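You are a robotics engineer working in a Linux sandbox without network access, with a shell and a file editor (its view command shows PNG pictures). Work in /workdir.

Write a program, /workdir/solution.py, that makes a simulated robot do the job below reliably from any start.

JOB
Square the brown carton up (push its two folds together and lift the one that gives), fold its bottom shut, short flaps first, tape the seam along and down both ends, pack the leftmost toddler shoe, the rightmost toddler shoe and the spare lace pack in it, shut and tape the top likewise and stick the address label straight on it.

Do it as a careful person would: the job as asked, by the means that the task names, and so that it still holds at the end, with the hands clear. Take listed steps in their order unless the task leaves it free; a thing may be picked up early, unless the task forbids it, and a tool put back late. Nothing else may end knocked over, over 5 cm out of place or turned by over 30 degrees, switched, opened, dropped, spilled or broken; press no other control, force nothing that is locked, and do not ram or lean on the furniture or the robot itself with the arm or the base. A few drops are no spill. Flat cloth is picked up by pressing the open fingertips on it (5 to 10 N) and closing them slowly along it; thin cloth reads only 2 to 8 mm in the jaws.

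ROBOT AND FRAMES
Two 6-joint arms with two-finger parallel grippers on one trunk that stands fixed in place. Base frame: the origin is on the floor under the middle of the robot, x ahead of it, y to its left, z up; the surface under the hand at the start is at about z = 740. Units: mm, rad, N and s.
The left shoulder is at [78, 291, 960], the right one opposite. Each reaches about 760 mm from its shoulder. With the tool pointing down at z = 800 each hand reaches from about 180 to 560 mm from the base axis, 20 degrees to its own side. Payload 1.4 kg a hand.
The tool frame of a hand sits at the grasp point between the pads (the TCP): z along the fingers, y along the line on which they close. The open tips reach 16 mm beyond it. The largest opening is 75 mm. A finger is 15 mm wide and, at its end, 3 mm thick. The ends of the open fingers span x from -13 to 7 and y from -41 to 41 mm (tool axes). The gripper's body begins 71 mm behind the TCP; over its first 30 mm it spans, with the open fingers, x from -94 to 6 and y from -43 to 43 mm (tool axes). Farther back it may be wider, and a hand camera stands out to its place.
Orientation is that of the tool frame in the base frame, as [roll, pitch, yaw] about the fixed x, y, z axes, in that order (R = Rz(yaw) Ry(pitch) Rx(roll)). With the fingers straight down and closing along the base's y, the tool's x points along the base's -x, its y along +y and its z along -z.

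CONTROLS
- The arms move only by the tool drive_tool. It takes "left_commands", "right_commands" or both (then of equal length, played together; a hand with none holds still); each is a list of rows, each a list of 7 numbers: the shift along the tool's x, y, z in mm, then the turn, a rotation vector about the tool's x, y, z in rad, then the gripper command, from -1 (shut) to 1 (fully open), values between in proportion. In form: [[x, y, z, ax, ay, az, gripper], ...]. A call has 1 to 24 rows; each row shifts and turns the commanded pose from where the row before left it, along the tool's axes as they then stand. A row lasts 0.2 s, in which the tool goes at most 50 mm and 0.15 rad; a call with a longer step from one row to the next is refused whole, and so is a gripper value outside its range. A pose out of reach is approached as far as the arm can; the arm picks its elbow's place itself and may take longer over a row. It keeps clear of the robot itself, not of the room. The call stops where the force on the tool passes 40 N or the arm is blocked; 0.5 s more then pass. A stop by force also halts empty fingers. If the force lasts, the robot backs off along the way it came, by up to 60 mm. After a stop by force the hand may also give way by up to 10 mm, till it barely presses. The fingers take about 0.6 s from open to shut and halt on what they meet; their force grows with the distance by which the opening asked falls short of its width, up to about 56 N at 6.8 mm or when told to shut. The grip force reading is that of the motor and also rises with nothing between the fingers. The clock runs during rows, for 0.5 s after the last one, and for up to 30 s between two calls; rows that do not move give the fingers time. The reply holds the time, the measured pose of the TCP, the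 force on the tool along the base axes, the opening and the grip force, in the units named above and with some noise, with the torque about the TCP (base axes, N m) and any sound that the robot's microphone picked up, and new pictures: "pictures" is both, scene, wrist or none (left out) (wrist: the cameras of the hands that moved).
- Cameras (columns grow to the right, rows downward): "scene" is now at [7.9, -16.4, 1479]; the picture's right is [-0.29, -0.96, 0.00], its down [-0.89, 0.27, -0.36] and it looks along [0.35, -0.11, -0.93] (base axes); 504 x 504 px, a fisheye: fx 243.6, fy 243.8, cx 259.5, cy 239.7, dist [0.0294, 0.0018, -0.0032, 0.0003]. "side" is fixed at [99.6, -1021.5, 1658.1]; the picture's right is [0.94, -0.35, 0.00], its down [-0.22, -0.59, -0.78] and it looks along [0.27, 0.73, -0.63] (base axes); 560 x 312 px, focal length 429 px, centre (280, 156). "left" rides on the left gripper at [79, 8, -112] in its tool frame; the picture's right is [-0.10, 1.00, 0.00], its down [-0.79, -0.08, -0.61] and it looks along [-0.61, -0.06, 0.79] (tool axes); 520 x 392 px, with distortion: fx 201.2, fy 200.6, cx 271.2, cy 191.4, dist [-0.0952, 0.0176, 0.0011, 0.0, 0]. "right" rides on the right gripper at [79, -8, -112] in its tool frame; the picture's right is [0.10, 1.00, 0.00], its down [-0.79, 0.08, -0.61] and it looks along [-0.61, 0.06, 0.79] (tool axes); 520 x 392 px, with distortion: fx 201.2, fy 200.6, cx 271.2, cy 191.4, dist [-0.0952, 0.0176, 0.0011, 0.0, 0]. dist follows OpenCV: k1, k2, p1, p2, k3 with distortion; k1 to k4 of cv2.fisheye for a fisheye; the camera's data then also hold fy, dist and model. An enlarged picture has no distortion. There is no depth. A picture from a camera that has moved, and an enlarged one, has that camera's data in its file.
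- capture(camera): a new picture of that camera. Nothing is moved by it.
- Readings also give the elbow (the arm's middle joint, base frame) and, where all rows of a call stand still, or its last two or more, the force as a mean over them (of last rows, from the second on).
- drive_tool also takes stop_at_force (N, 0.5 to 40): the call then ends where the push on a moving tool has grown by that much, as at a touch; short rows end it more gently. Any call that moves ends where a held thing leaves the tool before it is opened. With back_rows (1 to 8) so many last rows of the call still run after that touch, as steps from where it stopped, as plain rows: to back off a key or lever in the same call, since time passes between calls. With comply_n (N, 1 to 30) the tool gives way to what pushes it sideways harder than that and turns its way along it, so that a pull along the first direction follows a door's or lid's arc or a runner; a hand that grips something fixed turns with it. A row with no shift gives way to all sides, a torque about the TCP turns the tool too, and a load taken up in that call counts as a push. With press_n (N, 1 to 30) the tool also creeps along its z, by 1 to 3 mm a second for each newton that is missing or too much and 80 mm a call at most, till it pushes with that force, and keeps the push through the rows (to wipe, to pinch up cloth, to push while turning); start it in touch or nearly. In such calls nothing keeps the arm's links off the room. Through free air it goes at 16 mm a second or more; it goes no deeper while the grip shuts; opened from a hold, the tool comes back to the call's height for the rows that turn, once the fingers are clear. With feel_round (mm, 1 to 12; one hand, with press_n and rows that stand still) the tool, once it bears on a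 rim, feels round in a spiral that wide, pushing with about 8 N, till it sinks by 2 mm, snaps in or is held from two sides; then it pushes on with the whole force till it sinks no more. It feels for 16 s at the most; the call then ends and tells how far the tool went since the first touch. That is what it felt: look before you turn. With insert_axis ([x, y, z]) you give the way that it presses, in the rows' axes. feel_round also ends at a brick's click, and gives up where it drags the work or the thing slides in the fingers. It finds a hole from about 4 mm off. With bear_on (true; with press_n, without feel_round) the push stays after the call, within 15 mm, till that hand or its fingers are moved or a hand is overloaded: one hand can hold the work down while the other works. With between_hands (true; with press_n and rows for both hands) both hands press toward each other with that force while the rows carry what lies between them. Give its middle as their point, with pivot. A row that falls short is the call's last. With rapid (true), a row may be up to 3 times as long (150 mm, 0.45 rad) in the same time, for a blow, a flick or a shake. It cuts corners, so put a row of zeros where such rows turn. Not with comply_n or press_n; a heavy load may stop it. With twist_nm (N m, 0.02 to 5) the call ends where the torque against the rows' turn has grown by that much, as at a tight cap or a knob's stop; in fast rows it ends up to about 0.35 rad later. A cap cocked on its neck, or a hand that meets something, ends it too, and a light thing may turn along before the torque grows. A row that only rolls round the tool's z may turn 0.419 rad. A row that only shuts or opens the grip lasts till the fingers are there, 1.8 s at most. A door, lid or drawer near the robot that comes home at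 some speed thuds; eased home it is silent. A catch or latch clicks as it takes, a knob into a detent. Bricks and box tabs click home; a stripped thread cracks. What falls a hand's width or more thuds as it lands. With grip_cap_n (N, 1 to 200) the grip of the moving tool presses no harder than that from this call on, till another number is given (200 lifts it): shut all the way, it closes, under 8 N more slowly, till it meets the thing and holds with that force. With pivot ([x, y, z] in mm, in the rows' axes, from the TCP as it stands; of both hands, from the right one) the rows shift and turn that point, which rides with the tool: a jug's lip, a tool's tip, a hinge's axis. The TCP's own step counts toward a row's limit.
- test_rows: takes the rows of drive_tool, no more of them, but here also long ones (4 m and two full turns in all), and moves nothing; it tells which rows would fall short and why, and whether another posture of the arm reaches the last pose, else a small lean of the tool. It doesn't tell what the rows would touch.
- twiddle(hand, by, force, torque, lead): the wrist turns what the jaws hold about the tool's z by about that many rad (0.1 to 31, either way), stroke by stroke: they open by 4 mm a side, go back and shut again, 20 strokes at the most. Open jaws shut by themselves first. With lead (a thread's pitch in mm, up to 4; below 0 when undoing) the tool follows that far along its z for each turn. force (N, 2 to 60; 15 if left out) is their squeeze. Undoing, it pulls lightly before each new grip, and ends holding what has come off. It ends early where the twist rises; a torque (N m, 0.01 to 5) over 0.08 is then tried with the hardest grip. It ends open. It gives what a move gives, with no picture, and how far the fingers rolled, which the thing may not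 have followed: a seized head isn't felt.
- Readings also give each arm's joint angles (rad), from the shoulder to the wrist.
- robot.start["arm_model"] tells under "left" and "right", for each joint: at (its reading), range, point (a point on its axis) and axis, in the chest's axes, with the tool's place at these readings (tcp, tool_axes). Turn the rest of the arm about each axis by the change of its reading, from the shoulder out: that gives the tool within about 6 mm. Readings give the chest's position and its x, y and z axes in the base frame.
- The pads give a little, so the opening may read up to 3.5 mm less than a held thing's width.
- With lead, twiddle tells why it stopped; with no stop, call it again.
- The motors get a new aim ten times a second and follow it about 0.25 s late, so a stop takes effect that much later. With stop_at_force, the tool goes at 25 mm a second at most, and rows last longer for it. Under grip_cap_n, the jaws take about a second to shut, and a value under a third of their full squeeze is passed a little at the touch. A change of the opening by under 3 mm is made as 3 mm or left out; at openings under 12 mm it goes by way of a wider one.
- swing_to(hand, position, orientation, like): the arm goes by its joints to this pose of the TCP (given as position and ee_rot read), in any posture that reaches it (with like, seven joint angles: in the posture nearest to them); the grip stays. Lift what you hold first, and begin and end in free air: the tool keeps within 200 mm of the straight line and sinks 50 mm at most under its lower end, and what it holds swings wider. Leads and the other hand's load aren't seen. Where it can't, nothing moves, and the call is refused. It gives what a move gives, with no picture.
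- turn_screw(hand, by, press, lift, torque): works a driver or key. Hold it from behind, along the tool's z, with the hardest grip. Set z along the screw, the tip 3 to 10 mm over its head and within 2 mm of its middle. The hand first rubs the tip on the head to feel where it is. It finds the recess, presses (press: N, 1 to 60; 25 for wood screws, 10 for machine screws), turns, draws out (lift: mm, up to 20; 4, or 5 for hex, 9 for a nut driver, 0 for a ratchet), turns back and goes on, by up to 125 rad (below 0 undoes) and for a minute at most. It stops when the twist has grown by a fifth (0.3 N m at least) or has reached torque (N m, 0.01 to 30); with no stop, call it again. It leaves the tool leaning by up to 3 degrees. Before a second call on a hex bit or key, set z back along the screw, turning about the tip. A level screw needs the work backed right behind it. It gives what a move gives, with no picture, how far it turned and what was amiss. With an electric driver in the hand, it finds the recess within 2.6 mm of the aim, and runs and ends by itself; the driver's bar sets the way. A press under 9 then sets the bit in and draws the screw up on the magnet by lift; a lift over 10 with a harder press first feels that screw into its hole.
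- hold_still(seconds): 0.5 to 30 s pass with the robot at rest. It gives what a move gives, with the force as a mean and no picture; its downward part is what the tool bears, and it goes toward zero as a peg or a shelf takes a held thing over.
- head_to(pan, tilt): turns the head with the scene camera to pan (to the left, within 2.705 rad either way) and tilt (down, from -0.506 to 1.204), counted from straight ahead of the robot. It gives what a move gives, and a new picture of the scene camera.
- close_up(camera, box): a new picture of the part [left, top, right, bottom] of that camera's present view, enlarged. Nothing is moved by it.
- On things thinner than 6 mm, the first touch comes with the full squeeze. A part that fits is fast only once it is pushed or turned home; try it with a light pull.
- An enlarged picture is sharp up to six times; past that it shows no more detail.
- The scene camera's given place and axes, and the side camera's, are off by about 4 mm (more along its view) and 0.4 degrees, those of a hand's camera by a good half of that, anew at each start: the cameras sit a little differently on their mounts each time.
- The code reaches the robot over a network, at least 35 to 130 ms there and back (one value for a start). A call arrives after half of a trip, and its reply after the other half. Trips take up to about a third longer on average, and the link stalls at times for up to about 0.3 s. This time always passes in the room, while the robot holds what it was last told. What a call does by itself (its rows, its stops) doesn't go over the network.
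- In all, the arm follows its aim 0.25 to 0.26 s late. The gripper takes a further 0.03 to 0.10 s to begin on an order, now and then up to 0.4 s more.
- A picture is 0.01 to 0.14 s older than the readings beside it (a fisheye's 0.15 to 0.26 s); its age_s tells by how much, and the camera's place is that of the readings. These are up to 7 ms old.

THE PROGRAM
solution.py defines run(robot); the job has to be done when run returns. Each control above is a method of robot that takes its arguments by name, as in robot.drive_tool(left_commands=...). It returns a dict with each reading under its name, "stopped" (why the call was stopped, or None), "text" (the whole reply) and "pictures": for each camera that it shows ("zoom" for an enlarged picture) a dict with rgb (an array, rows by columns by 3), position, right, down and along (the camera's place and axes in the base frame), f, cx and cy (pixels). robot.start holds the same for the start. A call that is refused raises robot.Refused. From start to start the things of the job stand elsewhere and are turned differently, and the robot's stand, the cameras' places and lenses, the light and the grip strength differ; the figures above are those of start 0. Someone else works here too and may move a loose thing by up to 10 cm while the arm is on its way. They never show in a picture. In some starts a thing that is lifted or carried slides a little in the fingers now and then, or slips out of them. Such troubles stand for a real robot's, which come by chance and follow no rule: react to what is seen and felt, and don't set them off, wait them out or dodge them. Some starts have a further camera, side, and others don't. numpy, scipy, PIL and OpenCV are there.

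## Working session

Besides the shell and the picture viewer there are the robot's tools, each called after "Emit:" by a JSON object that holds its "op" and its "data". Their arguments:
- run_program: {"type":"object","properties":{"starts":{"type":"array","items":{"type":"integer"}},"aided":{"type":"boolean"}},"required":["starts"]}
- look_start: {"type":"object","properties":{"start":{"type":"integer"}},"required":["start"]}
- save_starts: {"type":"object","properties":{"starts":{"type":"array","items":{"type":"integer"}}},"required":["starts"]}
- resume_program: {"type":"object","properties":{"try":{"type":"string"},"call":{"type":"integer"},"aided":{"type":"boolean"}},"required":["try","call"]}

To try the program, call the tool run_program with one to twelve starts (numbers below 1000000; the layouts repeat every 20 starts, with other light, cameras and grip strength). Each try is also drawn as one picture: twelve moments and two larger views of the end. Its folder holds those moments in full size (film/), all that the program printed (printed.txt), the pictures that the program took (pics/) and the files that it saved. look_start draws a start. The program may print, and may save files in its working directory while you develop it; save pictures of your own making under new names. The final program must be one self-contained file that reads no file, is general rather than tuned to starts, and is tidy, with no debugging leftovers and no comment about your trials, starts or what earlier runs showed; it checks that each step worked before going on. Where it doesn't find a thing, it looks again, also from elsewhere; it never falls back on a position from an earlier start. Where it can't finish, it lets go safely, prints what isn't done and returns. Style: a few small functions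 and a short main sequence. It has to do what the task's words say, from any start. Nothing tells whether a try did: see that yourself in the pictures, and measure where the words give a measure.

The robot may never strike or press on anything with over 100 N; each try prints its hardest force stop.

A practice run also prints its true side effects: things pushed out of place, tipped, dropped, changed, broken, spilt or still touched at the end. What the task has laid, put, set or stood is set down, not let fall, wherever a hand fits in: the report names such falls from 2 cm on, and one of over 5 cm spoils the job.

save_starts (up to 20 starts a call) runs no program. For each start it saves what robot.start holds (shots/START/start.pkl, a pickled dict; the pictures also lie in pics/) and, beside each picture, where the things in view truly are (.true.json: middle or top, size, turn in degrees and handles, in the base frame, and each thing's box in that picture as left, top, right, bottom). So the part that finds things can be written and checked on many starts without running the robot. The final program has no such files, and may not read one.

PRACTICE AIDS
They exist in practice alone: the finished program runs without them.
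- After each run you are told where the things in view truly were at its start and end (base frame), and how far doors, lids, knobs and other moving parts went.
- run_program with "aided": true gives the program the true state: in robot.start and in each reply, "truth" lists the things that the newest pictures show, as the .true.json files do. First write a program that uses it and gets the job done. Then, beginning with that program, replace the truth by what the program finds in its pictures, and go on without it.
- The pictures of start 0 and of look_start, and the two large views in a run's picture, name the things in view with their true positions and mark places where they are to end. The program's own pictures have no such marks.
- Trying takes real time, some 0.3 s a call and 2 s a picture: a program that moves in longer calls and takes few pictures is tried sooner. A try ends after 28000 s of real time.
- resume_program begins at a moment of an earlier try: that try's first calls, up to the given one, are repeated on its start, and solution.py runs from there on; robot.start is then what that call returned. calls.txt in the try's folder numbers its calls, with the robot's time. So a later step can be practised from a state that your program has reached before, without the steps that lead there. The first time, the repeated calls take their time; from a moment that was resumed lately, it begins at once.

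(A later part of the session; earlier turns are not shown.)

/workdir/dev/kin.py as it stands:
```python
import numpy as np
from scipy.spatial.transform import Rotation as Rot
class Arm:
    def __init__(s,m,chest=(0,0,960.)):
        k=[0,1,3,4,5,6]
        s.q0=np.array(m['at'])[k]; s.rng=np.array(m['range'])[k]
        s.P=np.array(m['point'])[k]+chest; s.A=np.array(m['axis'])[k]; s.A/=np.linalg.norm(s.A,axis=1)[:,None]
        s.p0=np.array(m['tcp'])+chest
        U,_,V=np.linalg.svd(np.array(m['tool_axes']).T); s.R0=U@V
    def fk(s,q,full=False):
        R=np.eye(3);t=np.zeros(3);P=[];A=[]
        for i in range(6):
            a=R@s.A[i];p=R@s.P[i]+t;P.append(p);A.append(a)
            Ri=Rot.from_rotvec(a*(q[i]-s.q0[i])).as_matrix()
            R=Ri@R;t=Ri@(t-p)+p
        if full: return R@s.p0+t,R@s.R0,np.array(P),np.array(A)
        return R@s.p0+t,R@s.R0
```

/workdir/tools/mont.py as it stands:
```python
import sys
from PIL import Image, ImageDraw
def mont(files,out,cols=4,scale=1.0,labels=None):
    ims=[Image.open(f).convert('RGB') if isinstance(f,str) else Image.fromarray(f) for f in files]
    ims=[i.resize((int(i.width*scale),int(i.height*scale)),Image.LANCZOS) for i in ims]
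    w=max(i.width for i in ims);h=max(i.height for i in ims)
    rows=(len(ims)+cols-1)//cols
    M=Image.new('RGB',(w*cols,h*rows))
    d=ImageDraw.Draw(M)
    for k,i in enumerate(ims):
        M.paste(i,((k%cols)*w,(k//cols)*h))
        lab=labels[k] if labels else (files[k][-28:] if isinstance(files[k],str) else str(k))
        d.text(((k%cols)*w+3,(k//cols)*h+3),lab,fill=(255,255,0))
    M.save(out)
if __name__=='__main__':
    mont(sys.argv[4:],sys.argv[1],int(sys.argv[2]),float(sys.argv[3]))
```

Emit:
{"op": "run_program", "data": {"starts": [0]}}

```text
start 0: the program ran to its end; ended at 23 s after 27 calls; force stops 0; side effects: none; picture: runs/003_start0/film.png
truly, at the start (base frame, mm): toddler shoe middle [511.0, 138.0, 771.0], turned -123.0 degrees; brown carton inside top [297.0, -66.0, 828.0], turned -126.0 degrees; toddler shoe middle [458.0, 65.0, 771.0], turned -129.0 degrees; spare lace pack middle [656.0, 110.0, 754.0], turned -42.0 degrees; address label middle [611.0, 4.0, 815.0], turned -126.0 degrees; brown carton back wall middle [234.0, -230.0, 752.0], turned to 178.0 degrees (shut 90.0, open 0.0); brown carton left wall middle [354.0, -64.0, 749.0], turned to 2.0 degrees (shut 90.0, open 0.0); brown carton back top flap middle [311.0, -285.0, 752.0], turned to 0.0 degrees (shut 90.0, open 0.0); brown carton front top flap middle [410.0, -147.0, 742.0], turned to 0.0 degrees (shut 90.0, open 0.0); brown carton back bottom flap middle [158.0, -175.0, 752.0], turned to 0.0 degrees (shut 90.0, open 0.0); brown carton left top flap middle [427.0, -116.0, 749.0], turned to 0.0 degrees (shut 90.0, open 0.0); brown carton front bottom flap middle [257.0, -37.0, 742.0], turned to 0.0 degrees (shut 90.0, open 0.0); brown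 carton left bottom flap middle [281.0, -11.0, 749.0], turned to 0.0 degrees (shut 90.0, open 0.0); brown carton right top flap middle [287.0, -311.0, 745.0], turned to -0.0 degrees (shut 90.0, open 0.0); label feeder middle [633.0, -11.0, 777.0], turned -126.0 degrees; red tape gun middle [212.0, -561.0, 769.0], turned 54.0 degrees
truly, at the end (base frame, mm): toddler shoe middle [511.0, 138.0, 771.0], turned -123.0 degrees; brown carton inside top [297.0, -66.0, 828.0], turned -126.0 degrees; toddler shoe middle [458.0, 65.0, 771.0], turned -129.0 degrees; spare lace pack middle [656.0, 110.0, 754.0], turned -42.0 degrees; address label middle [611.0, 4.0, 815.0], turned -126.0 degrees; brown carton back top flap middle [311.0, -285.0, 752.0], turned to 0.0 degrees (shut 90.0, open 0.0); brown carton right top flap middle [287.0, -311.0, 745.0], turned to -0.0 degrees (shut 90.0, open 0.0); brown carton back wall middle [234.0, -230.0, 752.0], turned to 178.0 degrees (shut 90.0, open 0.0); brown carton right wall middle [214.0, -259.0, 745.0], turned to 2.0 degrees (shut 90.0, open 0.0); brown carton front top flap middle [410.0, -147.0, 742.0], turned to 0.0 degrees (shut 90.0, open 0.0); brown carton back bottom flap middle [158.0, -175.0, 752.0], turned to 0.0 degrees (shut 90.0, open 0.0); brown carton left top flap middle [427.0, -116.0, 749.0], turned to 0.0 degrees (shut 90.0, open 0.0); brown carton left wall middle [354.0, -64.0, 749.0], turned to 2.0 degrees (shut 90.0, open 0.0); red tape gun middle [212.0, -561.0, 769.0], turned 54.0 degrees; brown carton left bottom flap middle [281.0, -11.0, 749.0], turned to 0.0 degrees (shut 90.0, open 0.0); brown carton front bottom flap middle [257.0, -37.0, 742.0], turned to 0.0 degrees (shut 90.0, open 0.0)
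truly, parts that move: brown carton back wall turns from 90 (shut) to 0 (open) degrees: 178 at the start, 178 to 178 on the way, 178 at the end; brown carton left wall turns from 90 (shut) to 0 (open) degrees: 2 at the start, 2 to 2 on the way, 2 at the end; brown carton back top flap turns from 90 (shut) to 0 (open) degrees: 0 at the start, 0 to 0 on the way, 0 at the end; brown carton front top flap turns from 90 (shut) to 0 (open) degrees: 0 at the start, 0 to 0 on the way, 0 at the end; brown carton back bottom flap turns from 90 (shut) to 0 (open) degrees: 0 at the start, 0 to 0 on the way, 0 at the end; brown carton left top flap turns from 90 (shut) to 0 (open) degrees: 0 at the start, 0 to 0 on the way, 0 at the end; brown carton front bottom flap turns from 90 (shut) to 0 (open) degrees: 0 at the start, 0 to 0 on the way, 0 at the end; brown carton left bottom flap turns from 90 (shut) to 0 (open) degrees: 0 at the start, 0 to 0 on the way, 0 at the end
 0.0, 1.093, 1.473, 1.566, 0.346] 75.0 None
[  0   0 120] 10.0 right [ 410.4 -155.6  864.1] [ 3.13  0.02 -3.14] F [3.1, 0.3, 1.1] q [0.349, 0.618, 0.0, 1.477, 1.028, 1.566, 0.349] 75.0 None
[0 0 0] 10.8 right [ 410.1 -155.5  863.7] [ 3.13  0.02 -3.14] F [1.6, -0.7, 2.2] q [0.349, 0.618, 0.0, 1.477, 1.026, 1.566, 0.349] 75.0 None
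[   0    0 -120] 12.0 right [ 402.6 -158.5  972. ] [ 3.14 -0.01 -3.14] F [-3.1, -1.8, -3.9] q [0.349, 0.574, 0.0, 1.119, 1.457, 1.566, 0.349] 75.0 None
[0 0 0] 12.8 right [ 402.3 -158.6  972.2] [ 3.14 -0.01 -3.14] F [-2.2, -1.9, -3.7] q [0.349, 0.574, 0.0, 1.117, 1.459, 1.566, 0.349] 75.0 None
[   0 -120    0] 14.0 right [ 403.1 -275.2  974.7] [ 3.14 -0.01  3.14] F [9.6, 0.0, 3.1] q [0.063, 0.463, 0.0, 1.276, 1.41, 1.567, 0.065] 75.0 None
[0 0 0] 14.8 right [ 402.7 -276.5  974.1] [ 3.14 -0.01  3.14] F [4.1, 0.6, 1.4] q [0.059, 0.463, 0.0, 1.278, 1.41, 1.569, 0.065] 75.0 None
[  0 120   0] 16.0 right [ 402.6 -159.7  979.4] [3.13 0.01 3.14] F [-6.7, -1.2, -3.3] q [0.346, 0.552, 0.0, 1.121, 1.457, 1.567, 0.347] 75.0 None
[0 0 0] 16.8 right [ 401.8 -158.4  979.7] [ 3.13  0.01 -3.14] F [-6.5, -2.5, -3.7] q [0.351, 0.552, 0.0, 1.121, 1.457, 1.566, 0.347] 75.0 None
16.64010000228882 16.8
time: 16.8
left_position: [295.9, 157.6, 1003.6]
left_ee_rot: [3.136, 0.005, 3.14]
left_ft_force: [-0.3, -0.3, 0.4]
left_mean force: [-0.29, -0.5, -0.34]
left_ft_torque: [-0.03, -0.01, -0.01]
left_grip_width: 75.0
left_finger_force: 0.1
left_joint angles: [0.475, 0.162, 0.0, 1.555, 1.422, 1.578, 0.473]
left_elbow: [116.0, 271.2, 1221.1]
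right_position: [401.8, -158.4, 979.7]
right_ee_rot: [3.133, 0.011, -3.138]
right_ft_force: [-6.5, -2.5, -3.7]
right_mean force: [-6.59, -2.83, -3.88]
right_ft_torque: [0.03, -0.06, 0.04]
right_grip_width: 75.0
right_finger_force: 0.0
right_joint angles: [0.351, 0.552, 0.0, 1.121, 1.457, 1.566, 0.347]
right_elbow: [209.1, -246.2, 1185.1]
right joints allow a turn about the tool's z of: [1.745, -2.443]
chest position: [-0.0, -0.1, 960.0]
chest axes: [[1.0, 0.0, 0.0], [0.0, 1.0, 0.0], [0.0, 0.0, 1.0]]
head pan, tilt: [-0.295, 1.201]
18.3 right [ 302.3 -520.1  878.4] [-3.14 -0.01  2.52] F [3.9, -2.5, 0.7] q [-0.723, 0.443, 0.0, 1.691, 1.014, 1.574, -0.096] 75.0 None
20.0 right [ 311.1 -409.8  849.1] [-3.14  0.52  1.01] F [1.8, -0.7, -0.3] q [-0.257, 0.23, 0.0, 2.119, 0.963, 2.068, 1.916] 75.0 None
21.1 right [ 313.7 -303.3  899. ] [3.14 0.01 1.23] F [4.3, -1.1, 1.2] q [-0.18, -0.059, 0.0, 2.21, 0.988, 1.578, 1.728] 75.0 None
```

```bash
cd /workdir; head -11 runs/003_start0/printed.txt; P=runs/003_start0/pics; ls $P | grep png; python3 tools/mont.py v/a.png 3 1.0 $P/020_right.png $P/021_zoom.png $P/023_right.png $P/025_right.png $P/026_scene.png $P/027_zoom.png
```

```text
[0 0 0] 0.8 right [ 294.7 -158.   976.3] [3.13 0.   3.14] F [-0.2, 0.0, 0.0] q [0.468, 0.147, 0.0, 1.681, 1.307, 1.566, 0.469] 75.0 None
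[0 0 0] 1.6 right [ 294.7 -158.   976.3] [3.13 0.   3.14] F [0.3, 0.1, -0.2] q [0.468, 0.147, 0.0, 1.681, 1.307, 1.566, 0.469] 75.0 None
[-120    0    0] 2.9 right [ 413.  -157.7  978.2] [3.13 0.01 3.14] F [-11.1, -3.7, -5.2] q [0.342, 0.602, 0.0, 1.044, 1.482, 1.566, 0.344] 75.0 None
[0 0 0] 3.7 right [ 413.4 -157.6  978.4] [3.13 0.01 3.14] F [-7.8, -0.7, -3.7] q [0.342, 0.602, 0.0, 1.042, 1.482, 1.566, 0.344] 75.0 None
[0 0 0] 4.9 right [ 413.4 -157.6  978.4] [3.13 0.01 3.14] F [-7.3, -2.1, -2.3] q [0.342, 0.602, 0.0, 1.042, 1.482, 1.566, 0.344] 75.0 None
[2 0 0] 5.7 right [ 413.8 -157.4  978.6] [3.13 0.01 3.14] F [1.4, -0.1, 0.6] q [0.342, 0.602, 0.0, 1.042, 1.482, 1.566, 0.344] 75.0 None
[2 0 0] 6.5 right [ 412.1 -157.5  977.3] [3.13 0.01 3.14] F [4.3, 1.8, 1.9] q [0.344, 0.602, 0.0, 1.049, 1.48, 1.566, 0.344] 75.0 None
[2 0 0] 7.2 right [ 409.3 -158.1  974.4] [ 3.14 -0.01  3.14] F [2.5, 1.8, 0.8] q [0.344, 0.602, 0.0, 1.063, 1.482, 1.566, 0.344] 75.0 None
[2 0 0] 8.0 right [ 407.3 -157.9  974. ] [ 3.14 -0.01  3.14] F [6.0, 2.1, 2.2] q [0.346, 0.597, 0.0, 1.072, 1.48, 1.566, 0.346] 75.0 None
[2 0 0] 8.8 right [ 404.9 -158.9  974.3] [ 3.14 -0.01 -3.14] F [3.9, 0.9, 1.6] q [0.346, 0.585, 0.0, 1.093, 1.473, 1.566, 0.346] 75.0 None
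[  0   0 120] 10.0 right [ 410.4 -155.6  864.1] [ 3.13  0.02 -3.14] F [3.1, 0.3, 1.1] q [0.349, 0.618, 0.0, 1.477, 1.028, 1.566, 0.349] 75.0 None
000_left.png
000_right.png
000_scene.png
000_side.png
023_right.png
024_zoom.png
026_right.png
029_right.png
030_scene.png
031_zoom.pngTraceback (most recent call last):
  File "/workdir/tools/mont.py", line 16, in <module>
    mont(sys.argv[4:],sys.argv[1],int(sys.argv[2]),float(sys.argv[3]))
    ~~~~^^^^^^^^^^^^^^^^^^^^^^^^^^^^^^^^^^^^^^^^^^^^^^^^^^^^^^^^^^^^^^
  File "/workdir/tools/mont.py", line 4, in mont
    ims=[Image.open(f).convert('RGB') if isinstance(f,str) else Image.fromarray(f) for f in files]
         ~~~~~~~~~~^^^
    fp = builtins.open(filename, "rb")
FileNotFoundError: [Errno 2] No such file or directory: 'runs/003_start0/pics/020_right.png'
```

View /workdir/v/a.png

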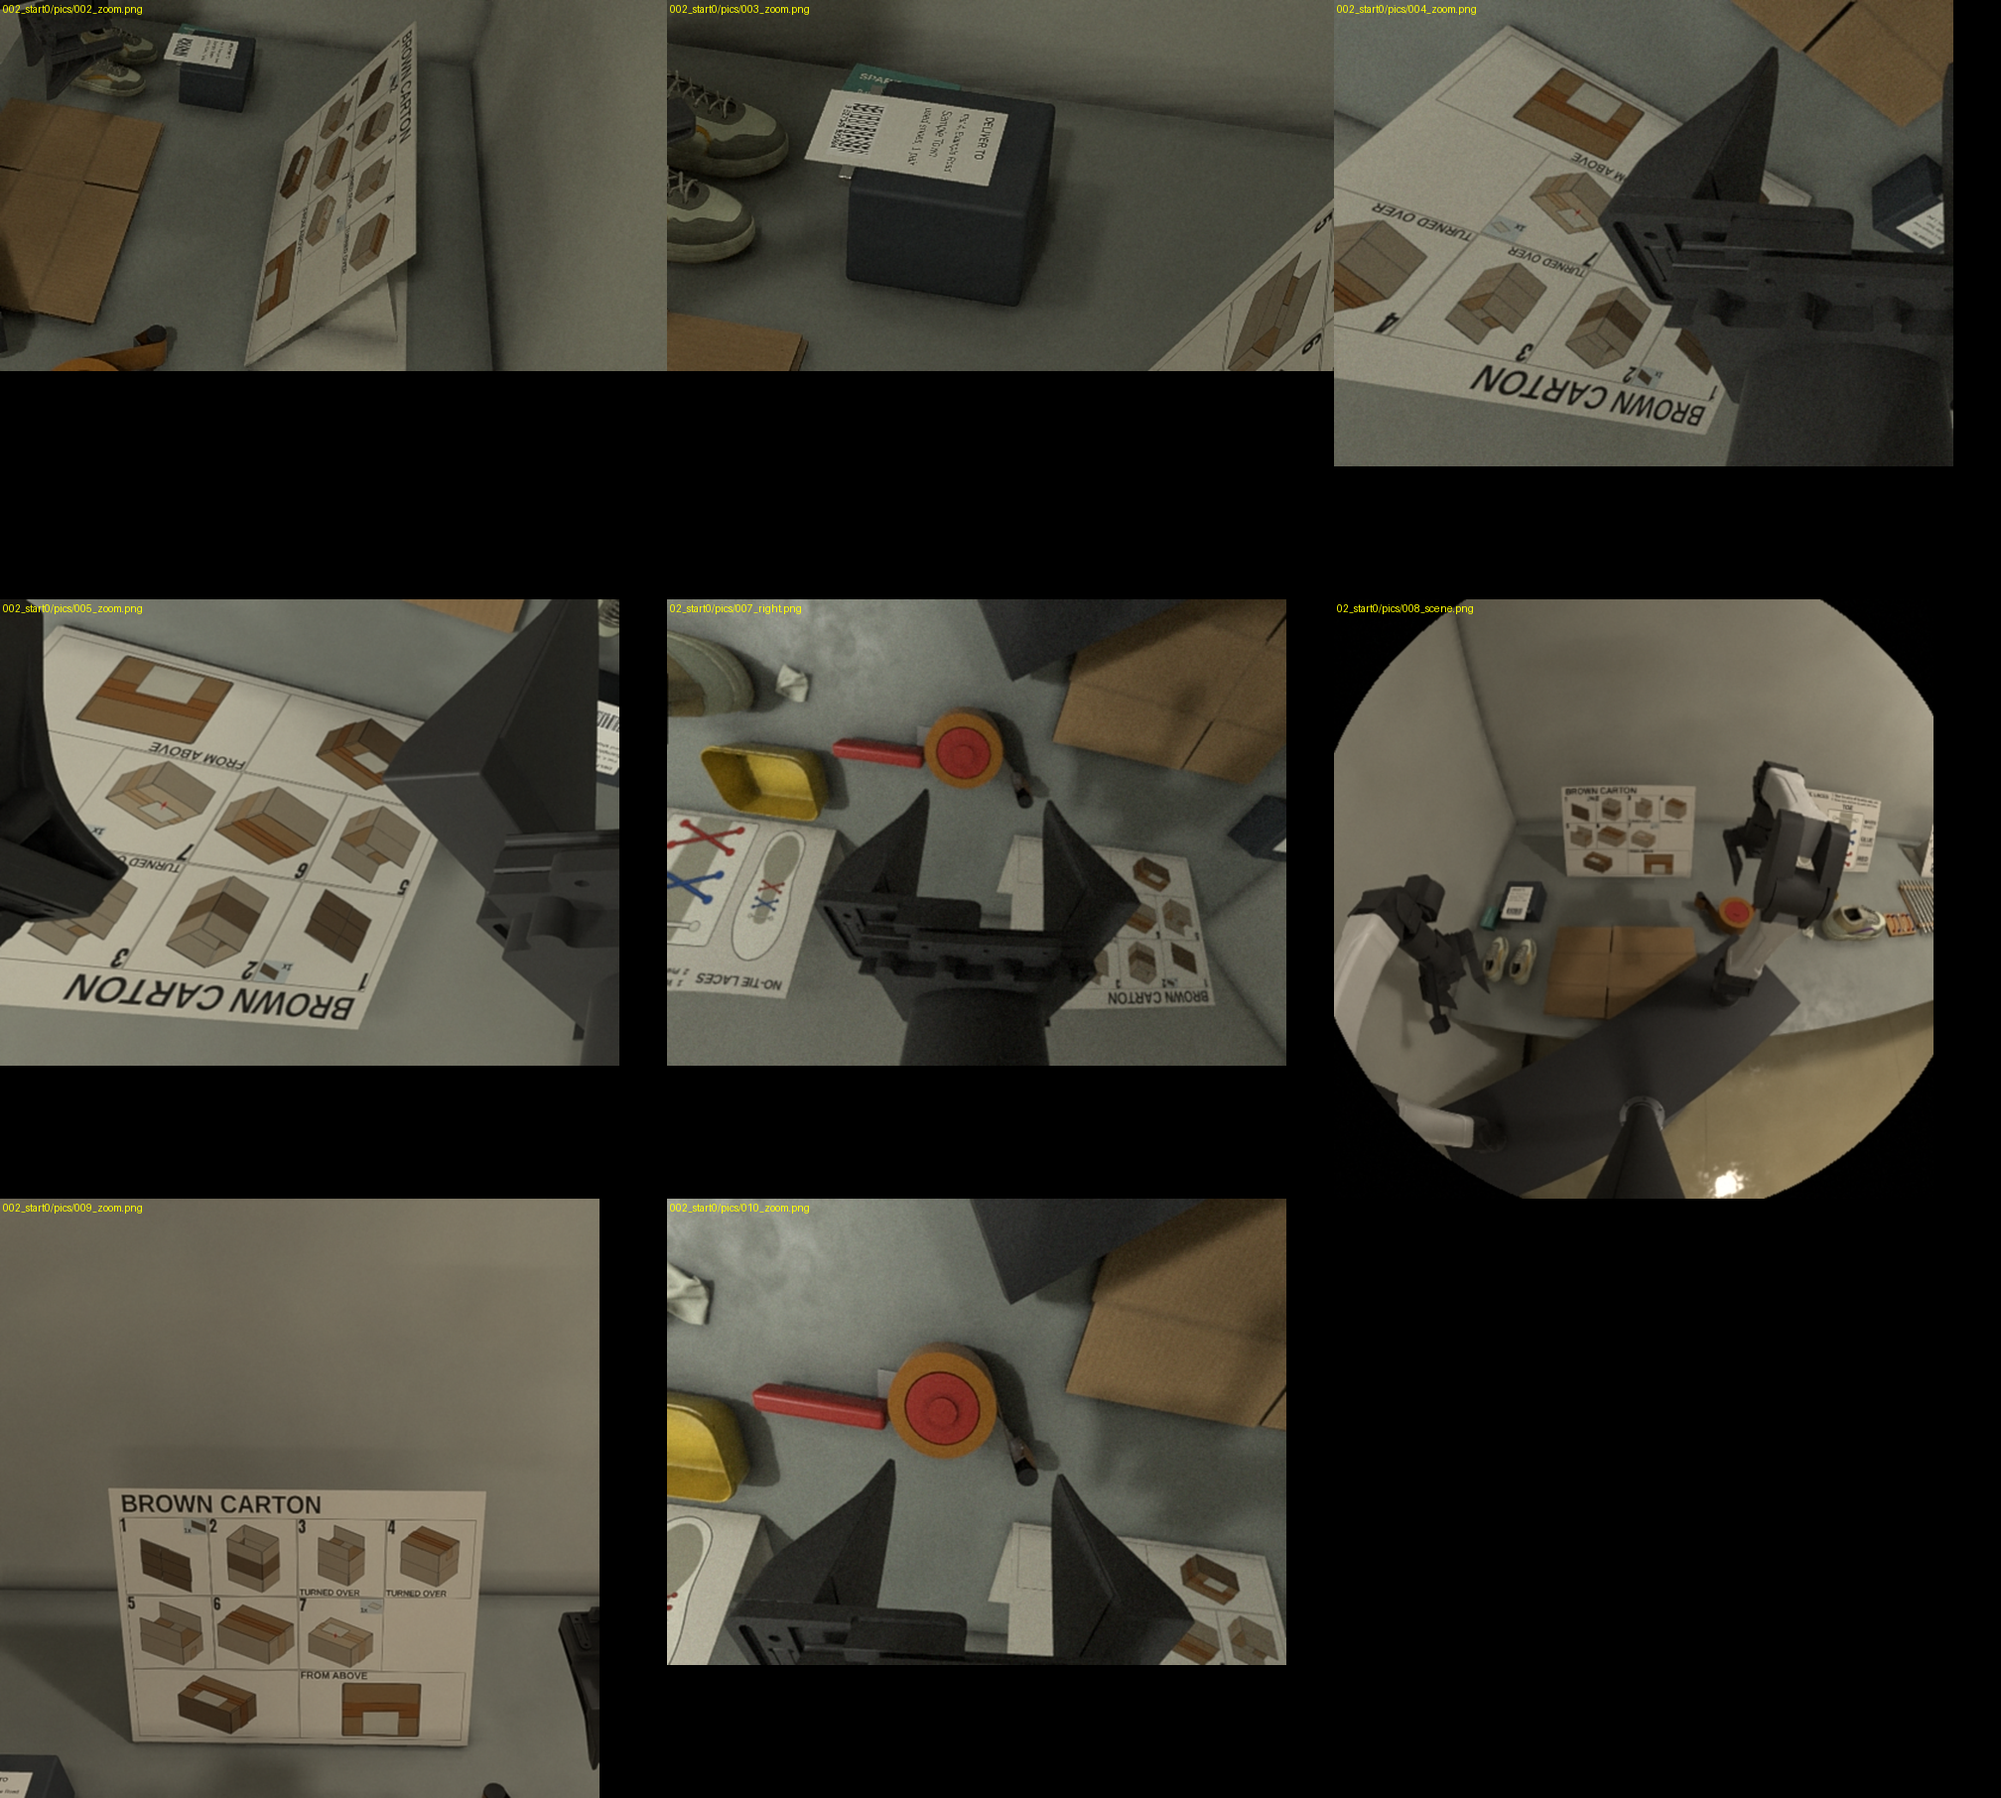

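```bash
cd /workdir; cat > tools/pv.py <<'E'
# pv.py [run-prefix|last] cols scale [slice a:b:c] [pattern]
import sys,glob,os
sys.path.insert(0,'/workdir/tools')
from mont import mont
if os.path.exists('/workdir/v/a.png'): os.remove('/workdir/v/a.png')
run=sys.argv[1]
d=sorted(glob.glob('/workdir/runs/*'))[-1] if run=='last' else sorted(glob.glob('/workdir/runs/'+run+'*'))[-1]
pat=sys.argv[5] if len(sys.argv)>5 else 'pics/*'
fs=[f for f in sorted(glob.glob(d+'/'+pat+'.png')) if '/000_' not in f]
if len(sys.argv)>4:
    a=sys.argv[4]
    if ':' in a: fs=fs[slice(*[int(x) if x else None for x in a.split(':')])]
    else: fs=[fs[int(i)] for i in a.split(',')]
print(d,len(fs))
mont(fs,'/workdir/v/a.png',int(sys.argv[2]),float(sys.argv[3]),[os.path.basename(f)[:-4] for f in fs])
E
python3 tools/pv.py last 3 1.0
```

```text
/workdir/runs/003_start0 6
```

View /workdir/v/a.png

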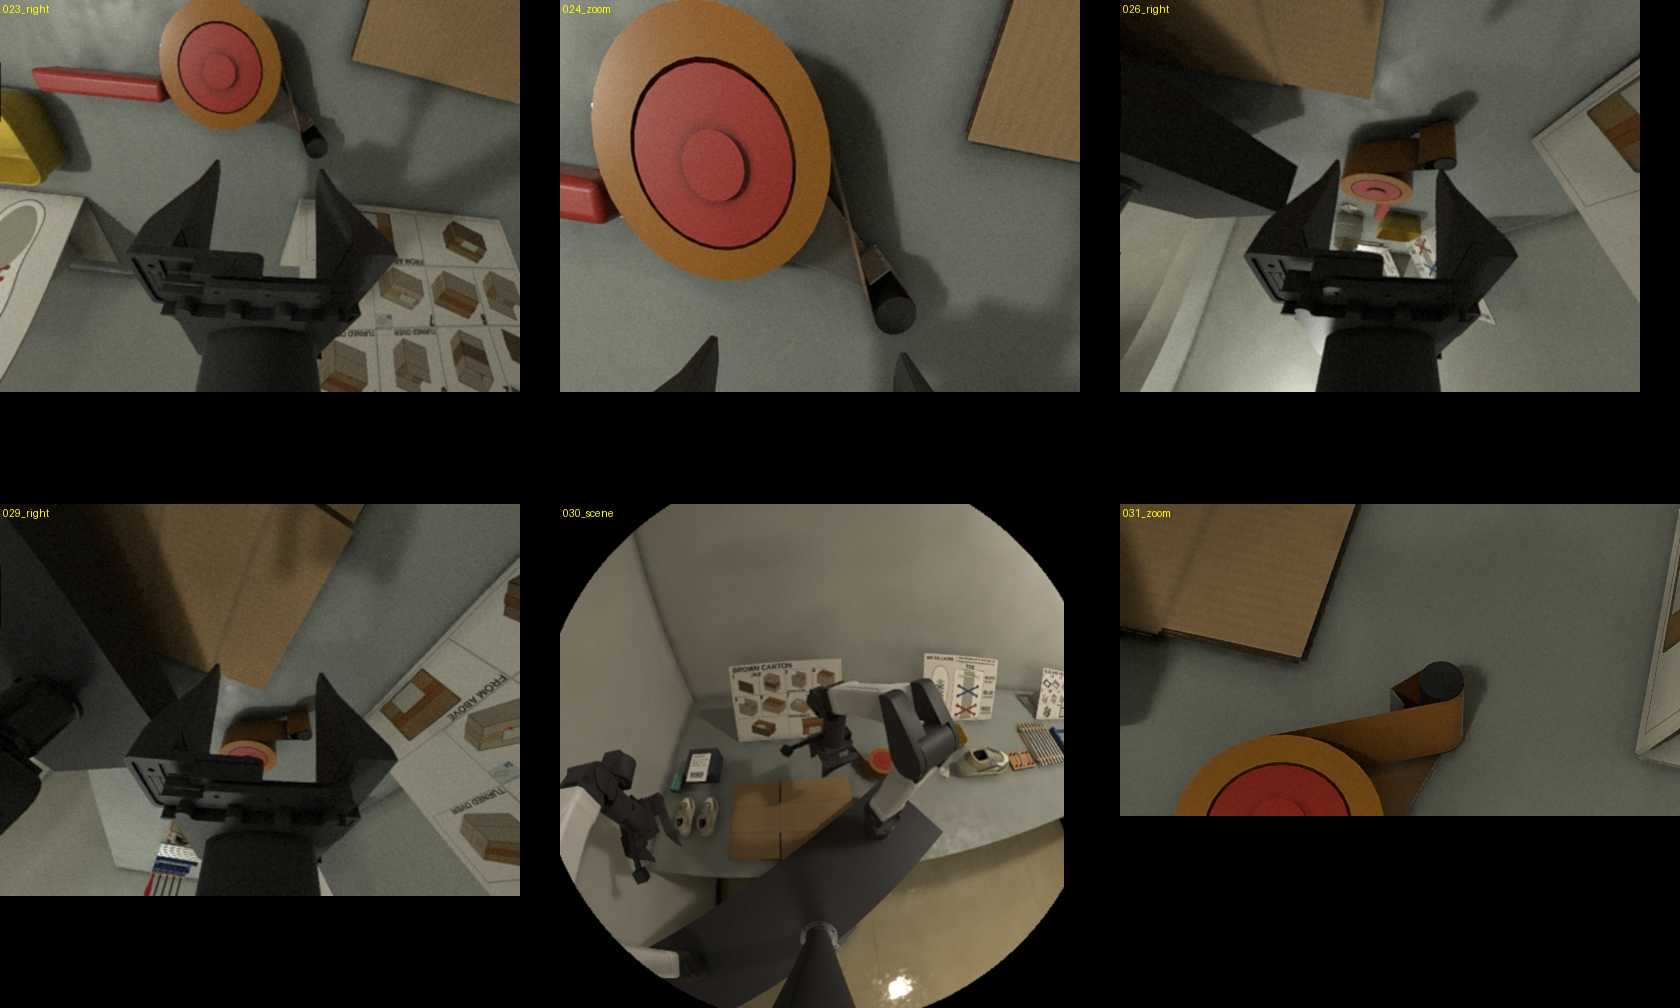

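```bash
cd /workdir; cat > dev/cam.py <<'E'
import numpy as np, cv2, json
from PIL import Image
class Cam:
    def __init__(s,p):
        s.rgb=p['rgb']; s.pos=np.array(p['position'],float)
        U,_,V=np.linalg.svd(np.c_[p['right'],p['down'],p['along']]); s.R=U@V
        s.f=np.array([p['f'],p.get('fy',p['f'])]); s.c=np.array([p['cx'],p['cy']]); s.model=p.get('model'); s.dist=np.array(p.get('dist',[0,0,0,0,0]),float)
    def project(s,P):
        Q=(np.asarray(P,float)-s.pos)@s.R
        if s.model=='fisheye':
            r=np.hypot(Q[...,0],Q[...,1])+1e-9; t=np.arctan2(r,Q[...,2]); k=s.dist; t2=t*t
            d=t*(1+t2*(k[0]+t2*(k[1]+t2*(k[2]+t2*k[3]))))
            return Q[...,:2]*(d/r)[...,None]*s.f+s.c
        z=np.maximum(Q[...,2],1e-3); x=Q[...,0]/z;y=Q[...,1]/z; r2=x*x+y*y;k=s.dist
        g=1+r2*(k[0]+r2*(k[1]+r2*k[4]))
        return np.stack([x*g+2*k[2]*x*y+k[3]*(r2+2*x*x),y*g+k[2]*(r2+2*y*y)+2*k[3]*x*y],-1)*s.f+s.c
    def ray(s,uv):
        uv=np.asarray(uv,float); n=((uv-s.c)/s.f).reshape(-1,1,2)
        if s.model=='fisheye':
            d=np.linalg.norm(n[:,0],axis=1)+1e-12;t=d.copy();k=s.dist
            for _ in range(8): t2=t*t; t=d/(1+t2*(k[0]+t2*(k[1]+t2*(k[2]+t2*k[3]))))
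            v=np.c_[n[:,0]*(np.sin(t)/d)[:,None],np.cos(t)]
        else:
            m=cv2.undistortPointsIter(n,np.eye(3),s.dist,None,None,(3,30,1e-9))[:,0]; v=np.c_[m,np.ones(len(m))]; v/=np.linalg.norm(v,axis=1)[:,None]
        return (v@s.R.T).reshape(uv.shape[:-1]+(3,))
    def onz(s,uv,z):
        d=s.ray(uv); return s.pos+d*((z-s.pos[2])/d[...,2])[...,None]
    def top(s,z,x0,x1,y0,y1,res=2.):
        X,Y=np.meshgrid(np.arange(x1,x0,-res),np.arange(y1,y0,-res),indexing='ij')
        uv=s.project(np.stack([X,Y,np.full_like(X,z)],-1)).astype(np.float32)
        return cv2.remap(s.rgb,uv[...,0],uv[...,1],cv2.INTER_CUBIC)
def load(f):
    f=f[:-4] if f.endswith('.png') else f
    p=json.load(open(f+'.json')); p['rgb']=np.array(Image.open(f+'.png').convert('RGB')); return Cam(p)
E
python3 - <<'E'
import sys;sys.path[:0]=['dev','tools']
from cam import *;from mont import mont
np.set_printoptions(precision=0,suppress=True)
ims=[]
for i in range(20):
    c=load(f'shots/{i}/pics/000_scene.png')
    t=c.top(740,-50,1000,-800,600,4.).copy()
    t=np.clip(t*1.5,0,255).astype(np.uint8)
    for x in range(0,1000,200): t[int((1000-x)/4),::4]=(0,255,255)
    for y in range(-600,600,200): t[::4,int((600-y)/4)]=(0,255,255)
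    ims.append(t)
mont(ims,'v/a.png',5,1.0)
c=load('shots/0/pics/000_scene.png')
print(c.onz(np.array([[110,392],[408,302]]),900))
def tri(cs,uvs):
    A=np.zeros((3,3));b=np.zeros(3)
    for c,uv in zip(cs,uvs):
        d=c.ray(np.array(uv,float));M=np.eye(3)-np.outer(d,d);A+=M;b+=M@c.pos
    return np.linalg.solve(A,b)
s=load('shots/0/pics/000_side.png')
print(tri([c,s],[[408,302],[(1052-896)/1.6,(1302-806)/1.6]]))
print(s.onz(np.array([[(1052-896)/1.6,(1302-806)/1.6],[(1229-896)/1.6,(1243-806)/1.6],[(1237-896)/1.6,(1268-806)/1.6]]),893))
print(s.onz(np.array([[(1237-896)/1.6,(1268-806)/1.6]]),843))
E
```

```text
[[ -64.  404.  900.]
 [ -60. -406.  900.]]
[ -73. -437.  856.]
[[ -72. -463.  893.]
 [ 151. -456.  893.]
 [ 152. -497.  893.]]
[[ 155. -463.  843.]]
```

View /workdir/v/a.png

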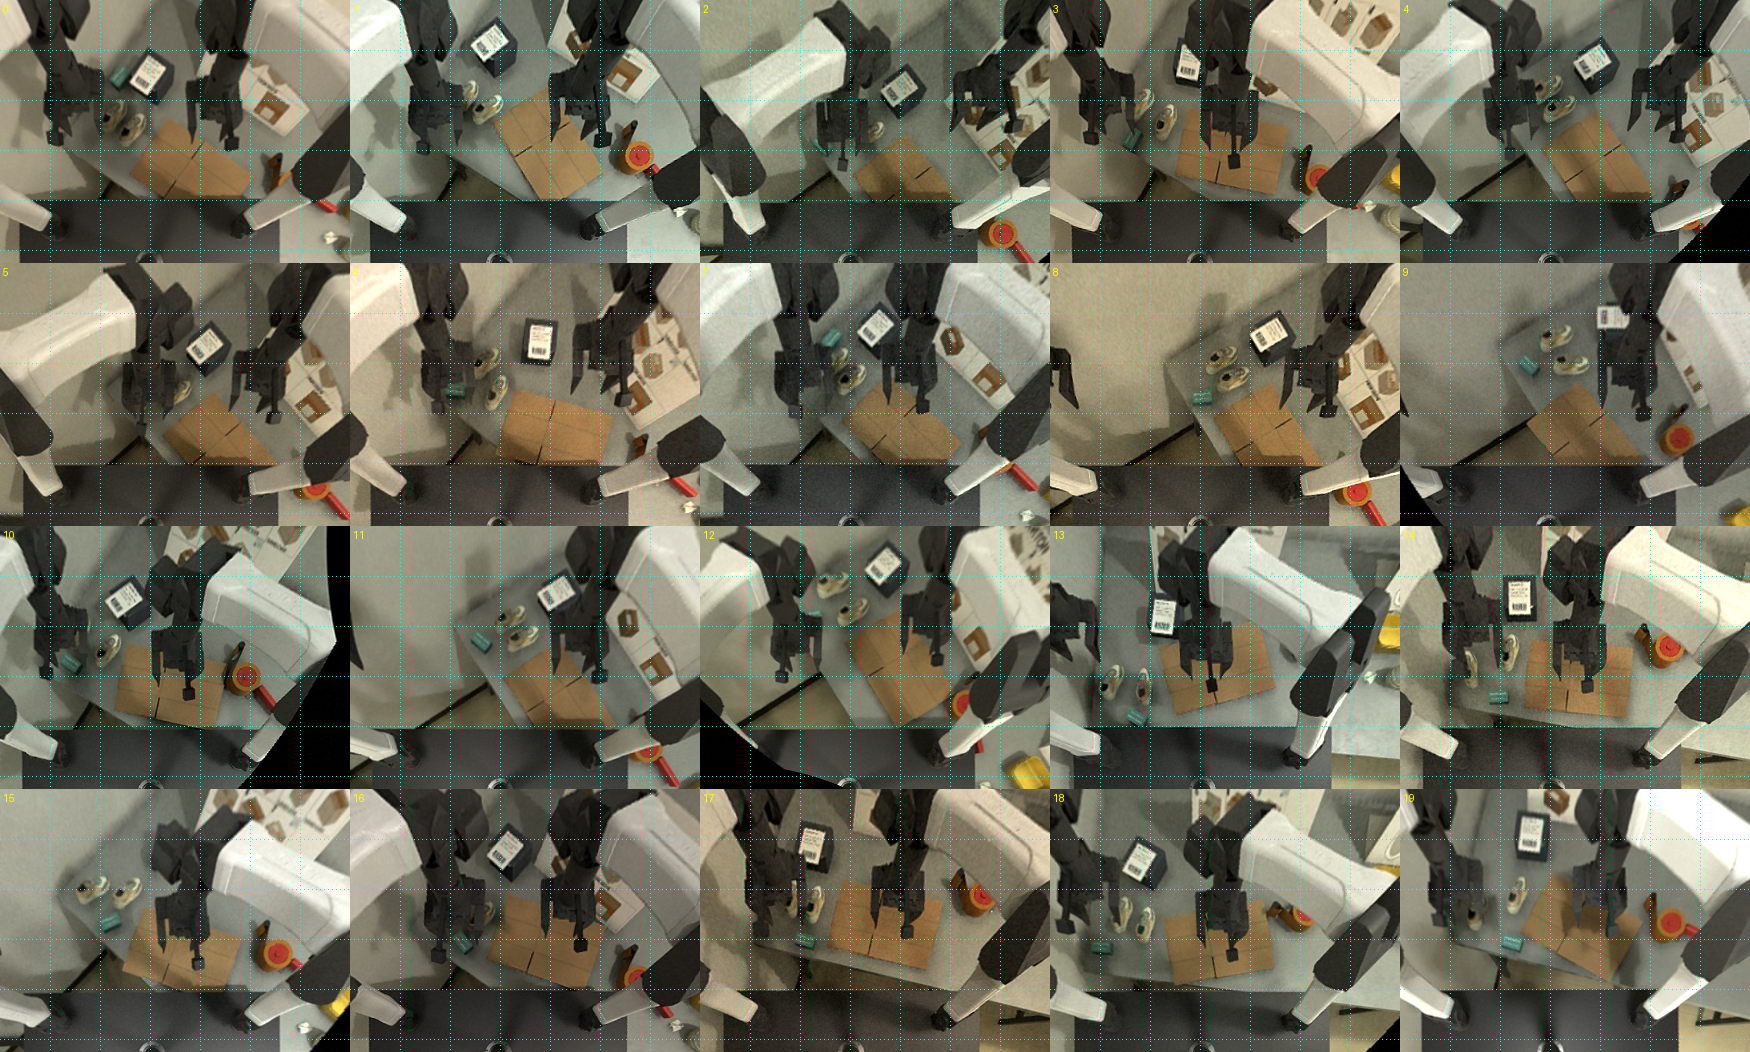

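```bash
cd /workdir
cat > dev/rig.py <<'E'
import numpy as np, time, json
from scipy.spatial.transform import Rotation as Rot
np.set_printoptions(precision=2,suppress=True,linewidth=200)
Z=np.array([0,0,1.])
def unit(v): v=np.asarray(v,float); return v/np.linalg.norm(v)
def V(*a): return np.array(a,float)
def rot(axis,deg): return Rot.from_rotvec(unit(axis)*np.radians(deg)).as_matrix()
def tool(z,x=None,y=None):
    z=unit(z)
    if x is None: x=np.cross(y,z)
    x=unit(np.asarray(x,float)-z*np.dot(x,z)); return np.c_[x,np.cross(z,x),z]
def eul(R): return Rot.from_matrix(R).as_euler('xyz').tolist()
def rv(R): return Rot.from_matrix(R).as_rotvec()
def head(deg): return V(np.cos(np.radians(deg)),np.sin(np.radians(deg)),0)
class Rig:
    def __init__(s,robot):
        s.robot=robot; s.r=robot.start; s.truth=robot.start.get('truth')
        s.aim={h:s.pose(h) for h in('left','right')}
        s.jaw={h:(1. if s.r[h+'_grip_width']>70 else -1. if s.r[h+'_finger_force']>3 or s.r[h+'_grip_width']<3 else s.r[h+'_grip_width']/37.5-1) for h in('left','right')}
    def pose(s,h): return np.array(s.r[h+'_position']),Rot.from_euler('xyz',s.r[h+'_ee_rot']).as_matrix()
    def call(s,name,**k):
        r=getattr(s.robot,name)(**k)
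        if 'left_position' in r: s.r=r
        if 'truth' in r: s.truth=r['truth']
        return r
    def swing(s,h,p,R,like=None):
        k={} if like is None else {'like':list(like)}
        r=s.call('swing_to',hand=h,position=list(map(float,p)),orientation=eul(R),**k); s.aim[h]=(np.array(p,float),R); return r
    def go(s,step=30,turn=.14,hold=0,**k):
        """left=/right= list of (p,R[,jaw]) waypoints, equal length"""
        W={h:k.pop(h) for h in('left','right') if h in k}
        W={h:(w if isinstance(w,list) else [w]) for h,w in W.items()}
        n=max(len(w) for w in W.values()); rows={h:[] for h in W}; aims={h:[] for h in W}
        cur={h:s.aim[h] for h in W}; jaw=dict(s.jaw)
        for i in range(n):
            T={}
            for h,w in W.items():
                t=w[min(i,len(w)-1)]
                T[h]=(cur[h][0] if t[0] is None else np.array(t[0],float),cur[h][1] if t[1] is None else t[1])
                if len(t)>2: jaw[h]=float(t[2])
            m=max(1,*[int(np.ceil(max(np.linalg.norm(T[h][0]-cur[h][0])/step,np.linalg.norm(rv(cur[h][1].T@T[h][1]))/turn)-1e-6)) for h in W])
            for h in W:
                p,R=cur[h]; dp=(T[h][0]-p)/m; w=rv(R.T@T[h][1])/m; dR=Rot.from_rotvec(w).as_matrix()
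                for j in range(m):
                    rows[h].append([*map(float,R.T@dp),*map(float,w),jaw[h]]); p=p+dp; R=R@dR; aims[h].append((p,R))
                cur[h]=T[h]
        for h in W:
            rows[h]+=[[0,0,0,0,0,0,jaw[h]]]*hold; aims[h]+=[cur[h]]*hold
        N=len(next(iter(rows.values()))); k.setdefault('pictures','none')
        for a in range(0,N,24):
            r=s.call('drive_tool',**{h+'_commands':rows[h][a:a+24] for h in W},**k)
            for h in W: s.jaw[h]=rows[h][a:a+24][-1][6]; s.aim[h]=aims[h][a:a+24][-1]
            extra=[l for l in r['text'].split('\n') if not any(l.startswith(x) for x in('time','left_','right_','chest','head pan','left joints','right joints'))]
            if extra: print('   !',extra)
            if r['stopped'] or 'press_n' in k or 'comply_n' in k:
                for h in W: s.aim[h]=s.pose(h)
                if r['stopped']: print('   STOP',r['stopped']); break
        return r
    def grip(s,h,g,n=3,**k): return s.go(**{h:(None,None,g)},hold=n,**k)
    def by(s,h,d,**k): return s.go(**{h:(s.aim[h][0]+d,None)},**k)
    def show(s,tag='',hs=('left','right')):
        r=s.r
        print('%.1f %s'%(r['time'],tag),*['| %s %s e%s F%s w%.1f'%(h[0],np.round(s.pose(h)[0]).astype(int),np.round(s.pose(h)[0]-s.aim[h][0]).astype(int),np.round(r[h+'_ft_force']).astype(int),r[h+'_grip_width']) for h in hs])
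    def T(s,name): return [t for t in s.truth if t['name']==name]
    def angles(s):
        print('    ',' '.join('%s=%.0f'%(''.join(w[0] for w in t['name'].split()[2:]),t['now']) for t in sorted(s.truth,key=lambda t:t['name']) if 'now' in t and 'carton' in t['name']),[(t.get('top',t.get('centre')),t['yaw'],t.get('tilt')) for t in s.truth if t['name'] in('brown carton inside','brown carton')])
    def pic(s,cam='side',box=None):
        r=s.call('capture',camera=cam) if box is None else s.call('close_up',camera=cam,box=list(map(int,box)))
        return list(r['pictures'].values())[0]
    def zoom(s,cam,P,half):
        from cam import Cam
        c=Cam(s.robot.start['pictures'][cam]) if cam=='side' and 'side' in s.robot.start['pictures'] else Cam(s.pic(cam))
        u,v=c.project(np.array(P,float)); H,W=c.rgb.shape[:2]; a=half;b=half*H/W
        u=np.clip(u,a,W-a);v=np.clip(v,b,H-b)
        return s.pic(cam,[u-a,v-b,u+a,v+b])
E
cat > solution.py <<'E'
import sys; sys.path.insert(0,'/workdir/dev')
from rig import *
def run(robot):
    g=Rig(robot)
    t=g.T('brown carton left wall')[0]; yaw=g.T('brown carton inside')[0]['yaw']
    a=head(yaw); u=np.cross(Z,a)   # a: to the right, u: away (top)
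    L=V(*t['centre'])-a*85; L[2]=740   # left fold
    print(L,a,u)
    Rl=tool(-Z+a*.35,x=-u); Rr=tool(-Z-a*.5,x=-u)
    g.go(left=(L-a*25+Z*100,Rl,-1),right=(L+a*440+Z*100,Rr,-1)); g.show('above')
    for h in('left','right'):
        g.by(h,-Z*70); g.by(h,-Z*30,stop_at_force=6,step=4); g.show('touch')
    g.zoom('side',L+a*200+Z*50,120); g.pic('left');g.pic('right')
    g.go(left=(g.aim['left'][0]+a*15+Z*1,None),right=(g.aim['right'][0]-a*35+Z*2,None),step=4); g.show('in'); g.angles()
    p0=g.aim['right'][0]
    for th in (10,20,35,50,70,90,105):
        k=np.radians(th)
        g.go(right=(p0+a*(170*(np.cos(k)-1)-3)+Z*170*np.sin(k)*.9,None),step=6); g.show(th); g.zoom('side',L+a*200+Z*50,120); g.angles()
    g.by('right',a*80,step=8); g.show('rel'); g.zoom('side',L+a*200+Z*50,120); g.angles()
    g.call('hold_still',seconds=5); g.zoom('side',L+a*200+Z*50,120); g.angles()
E
```

```text
(no output)
```

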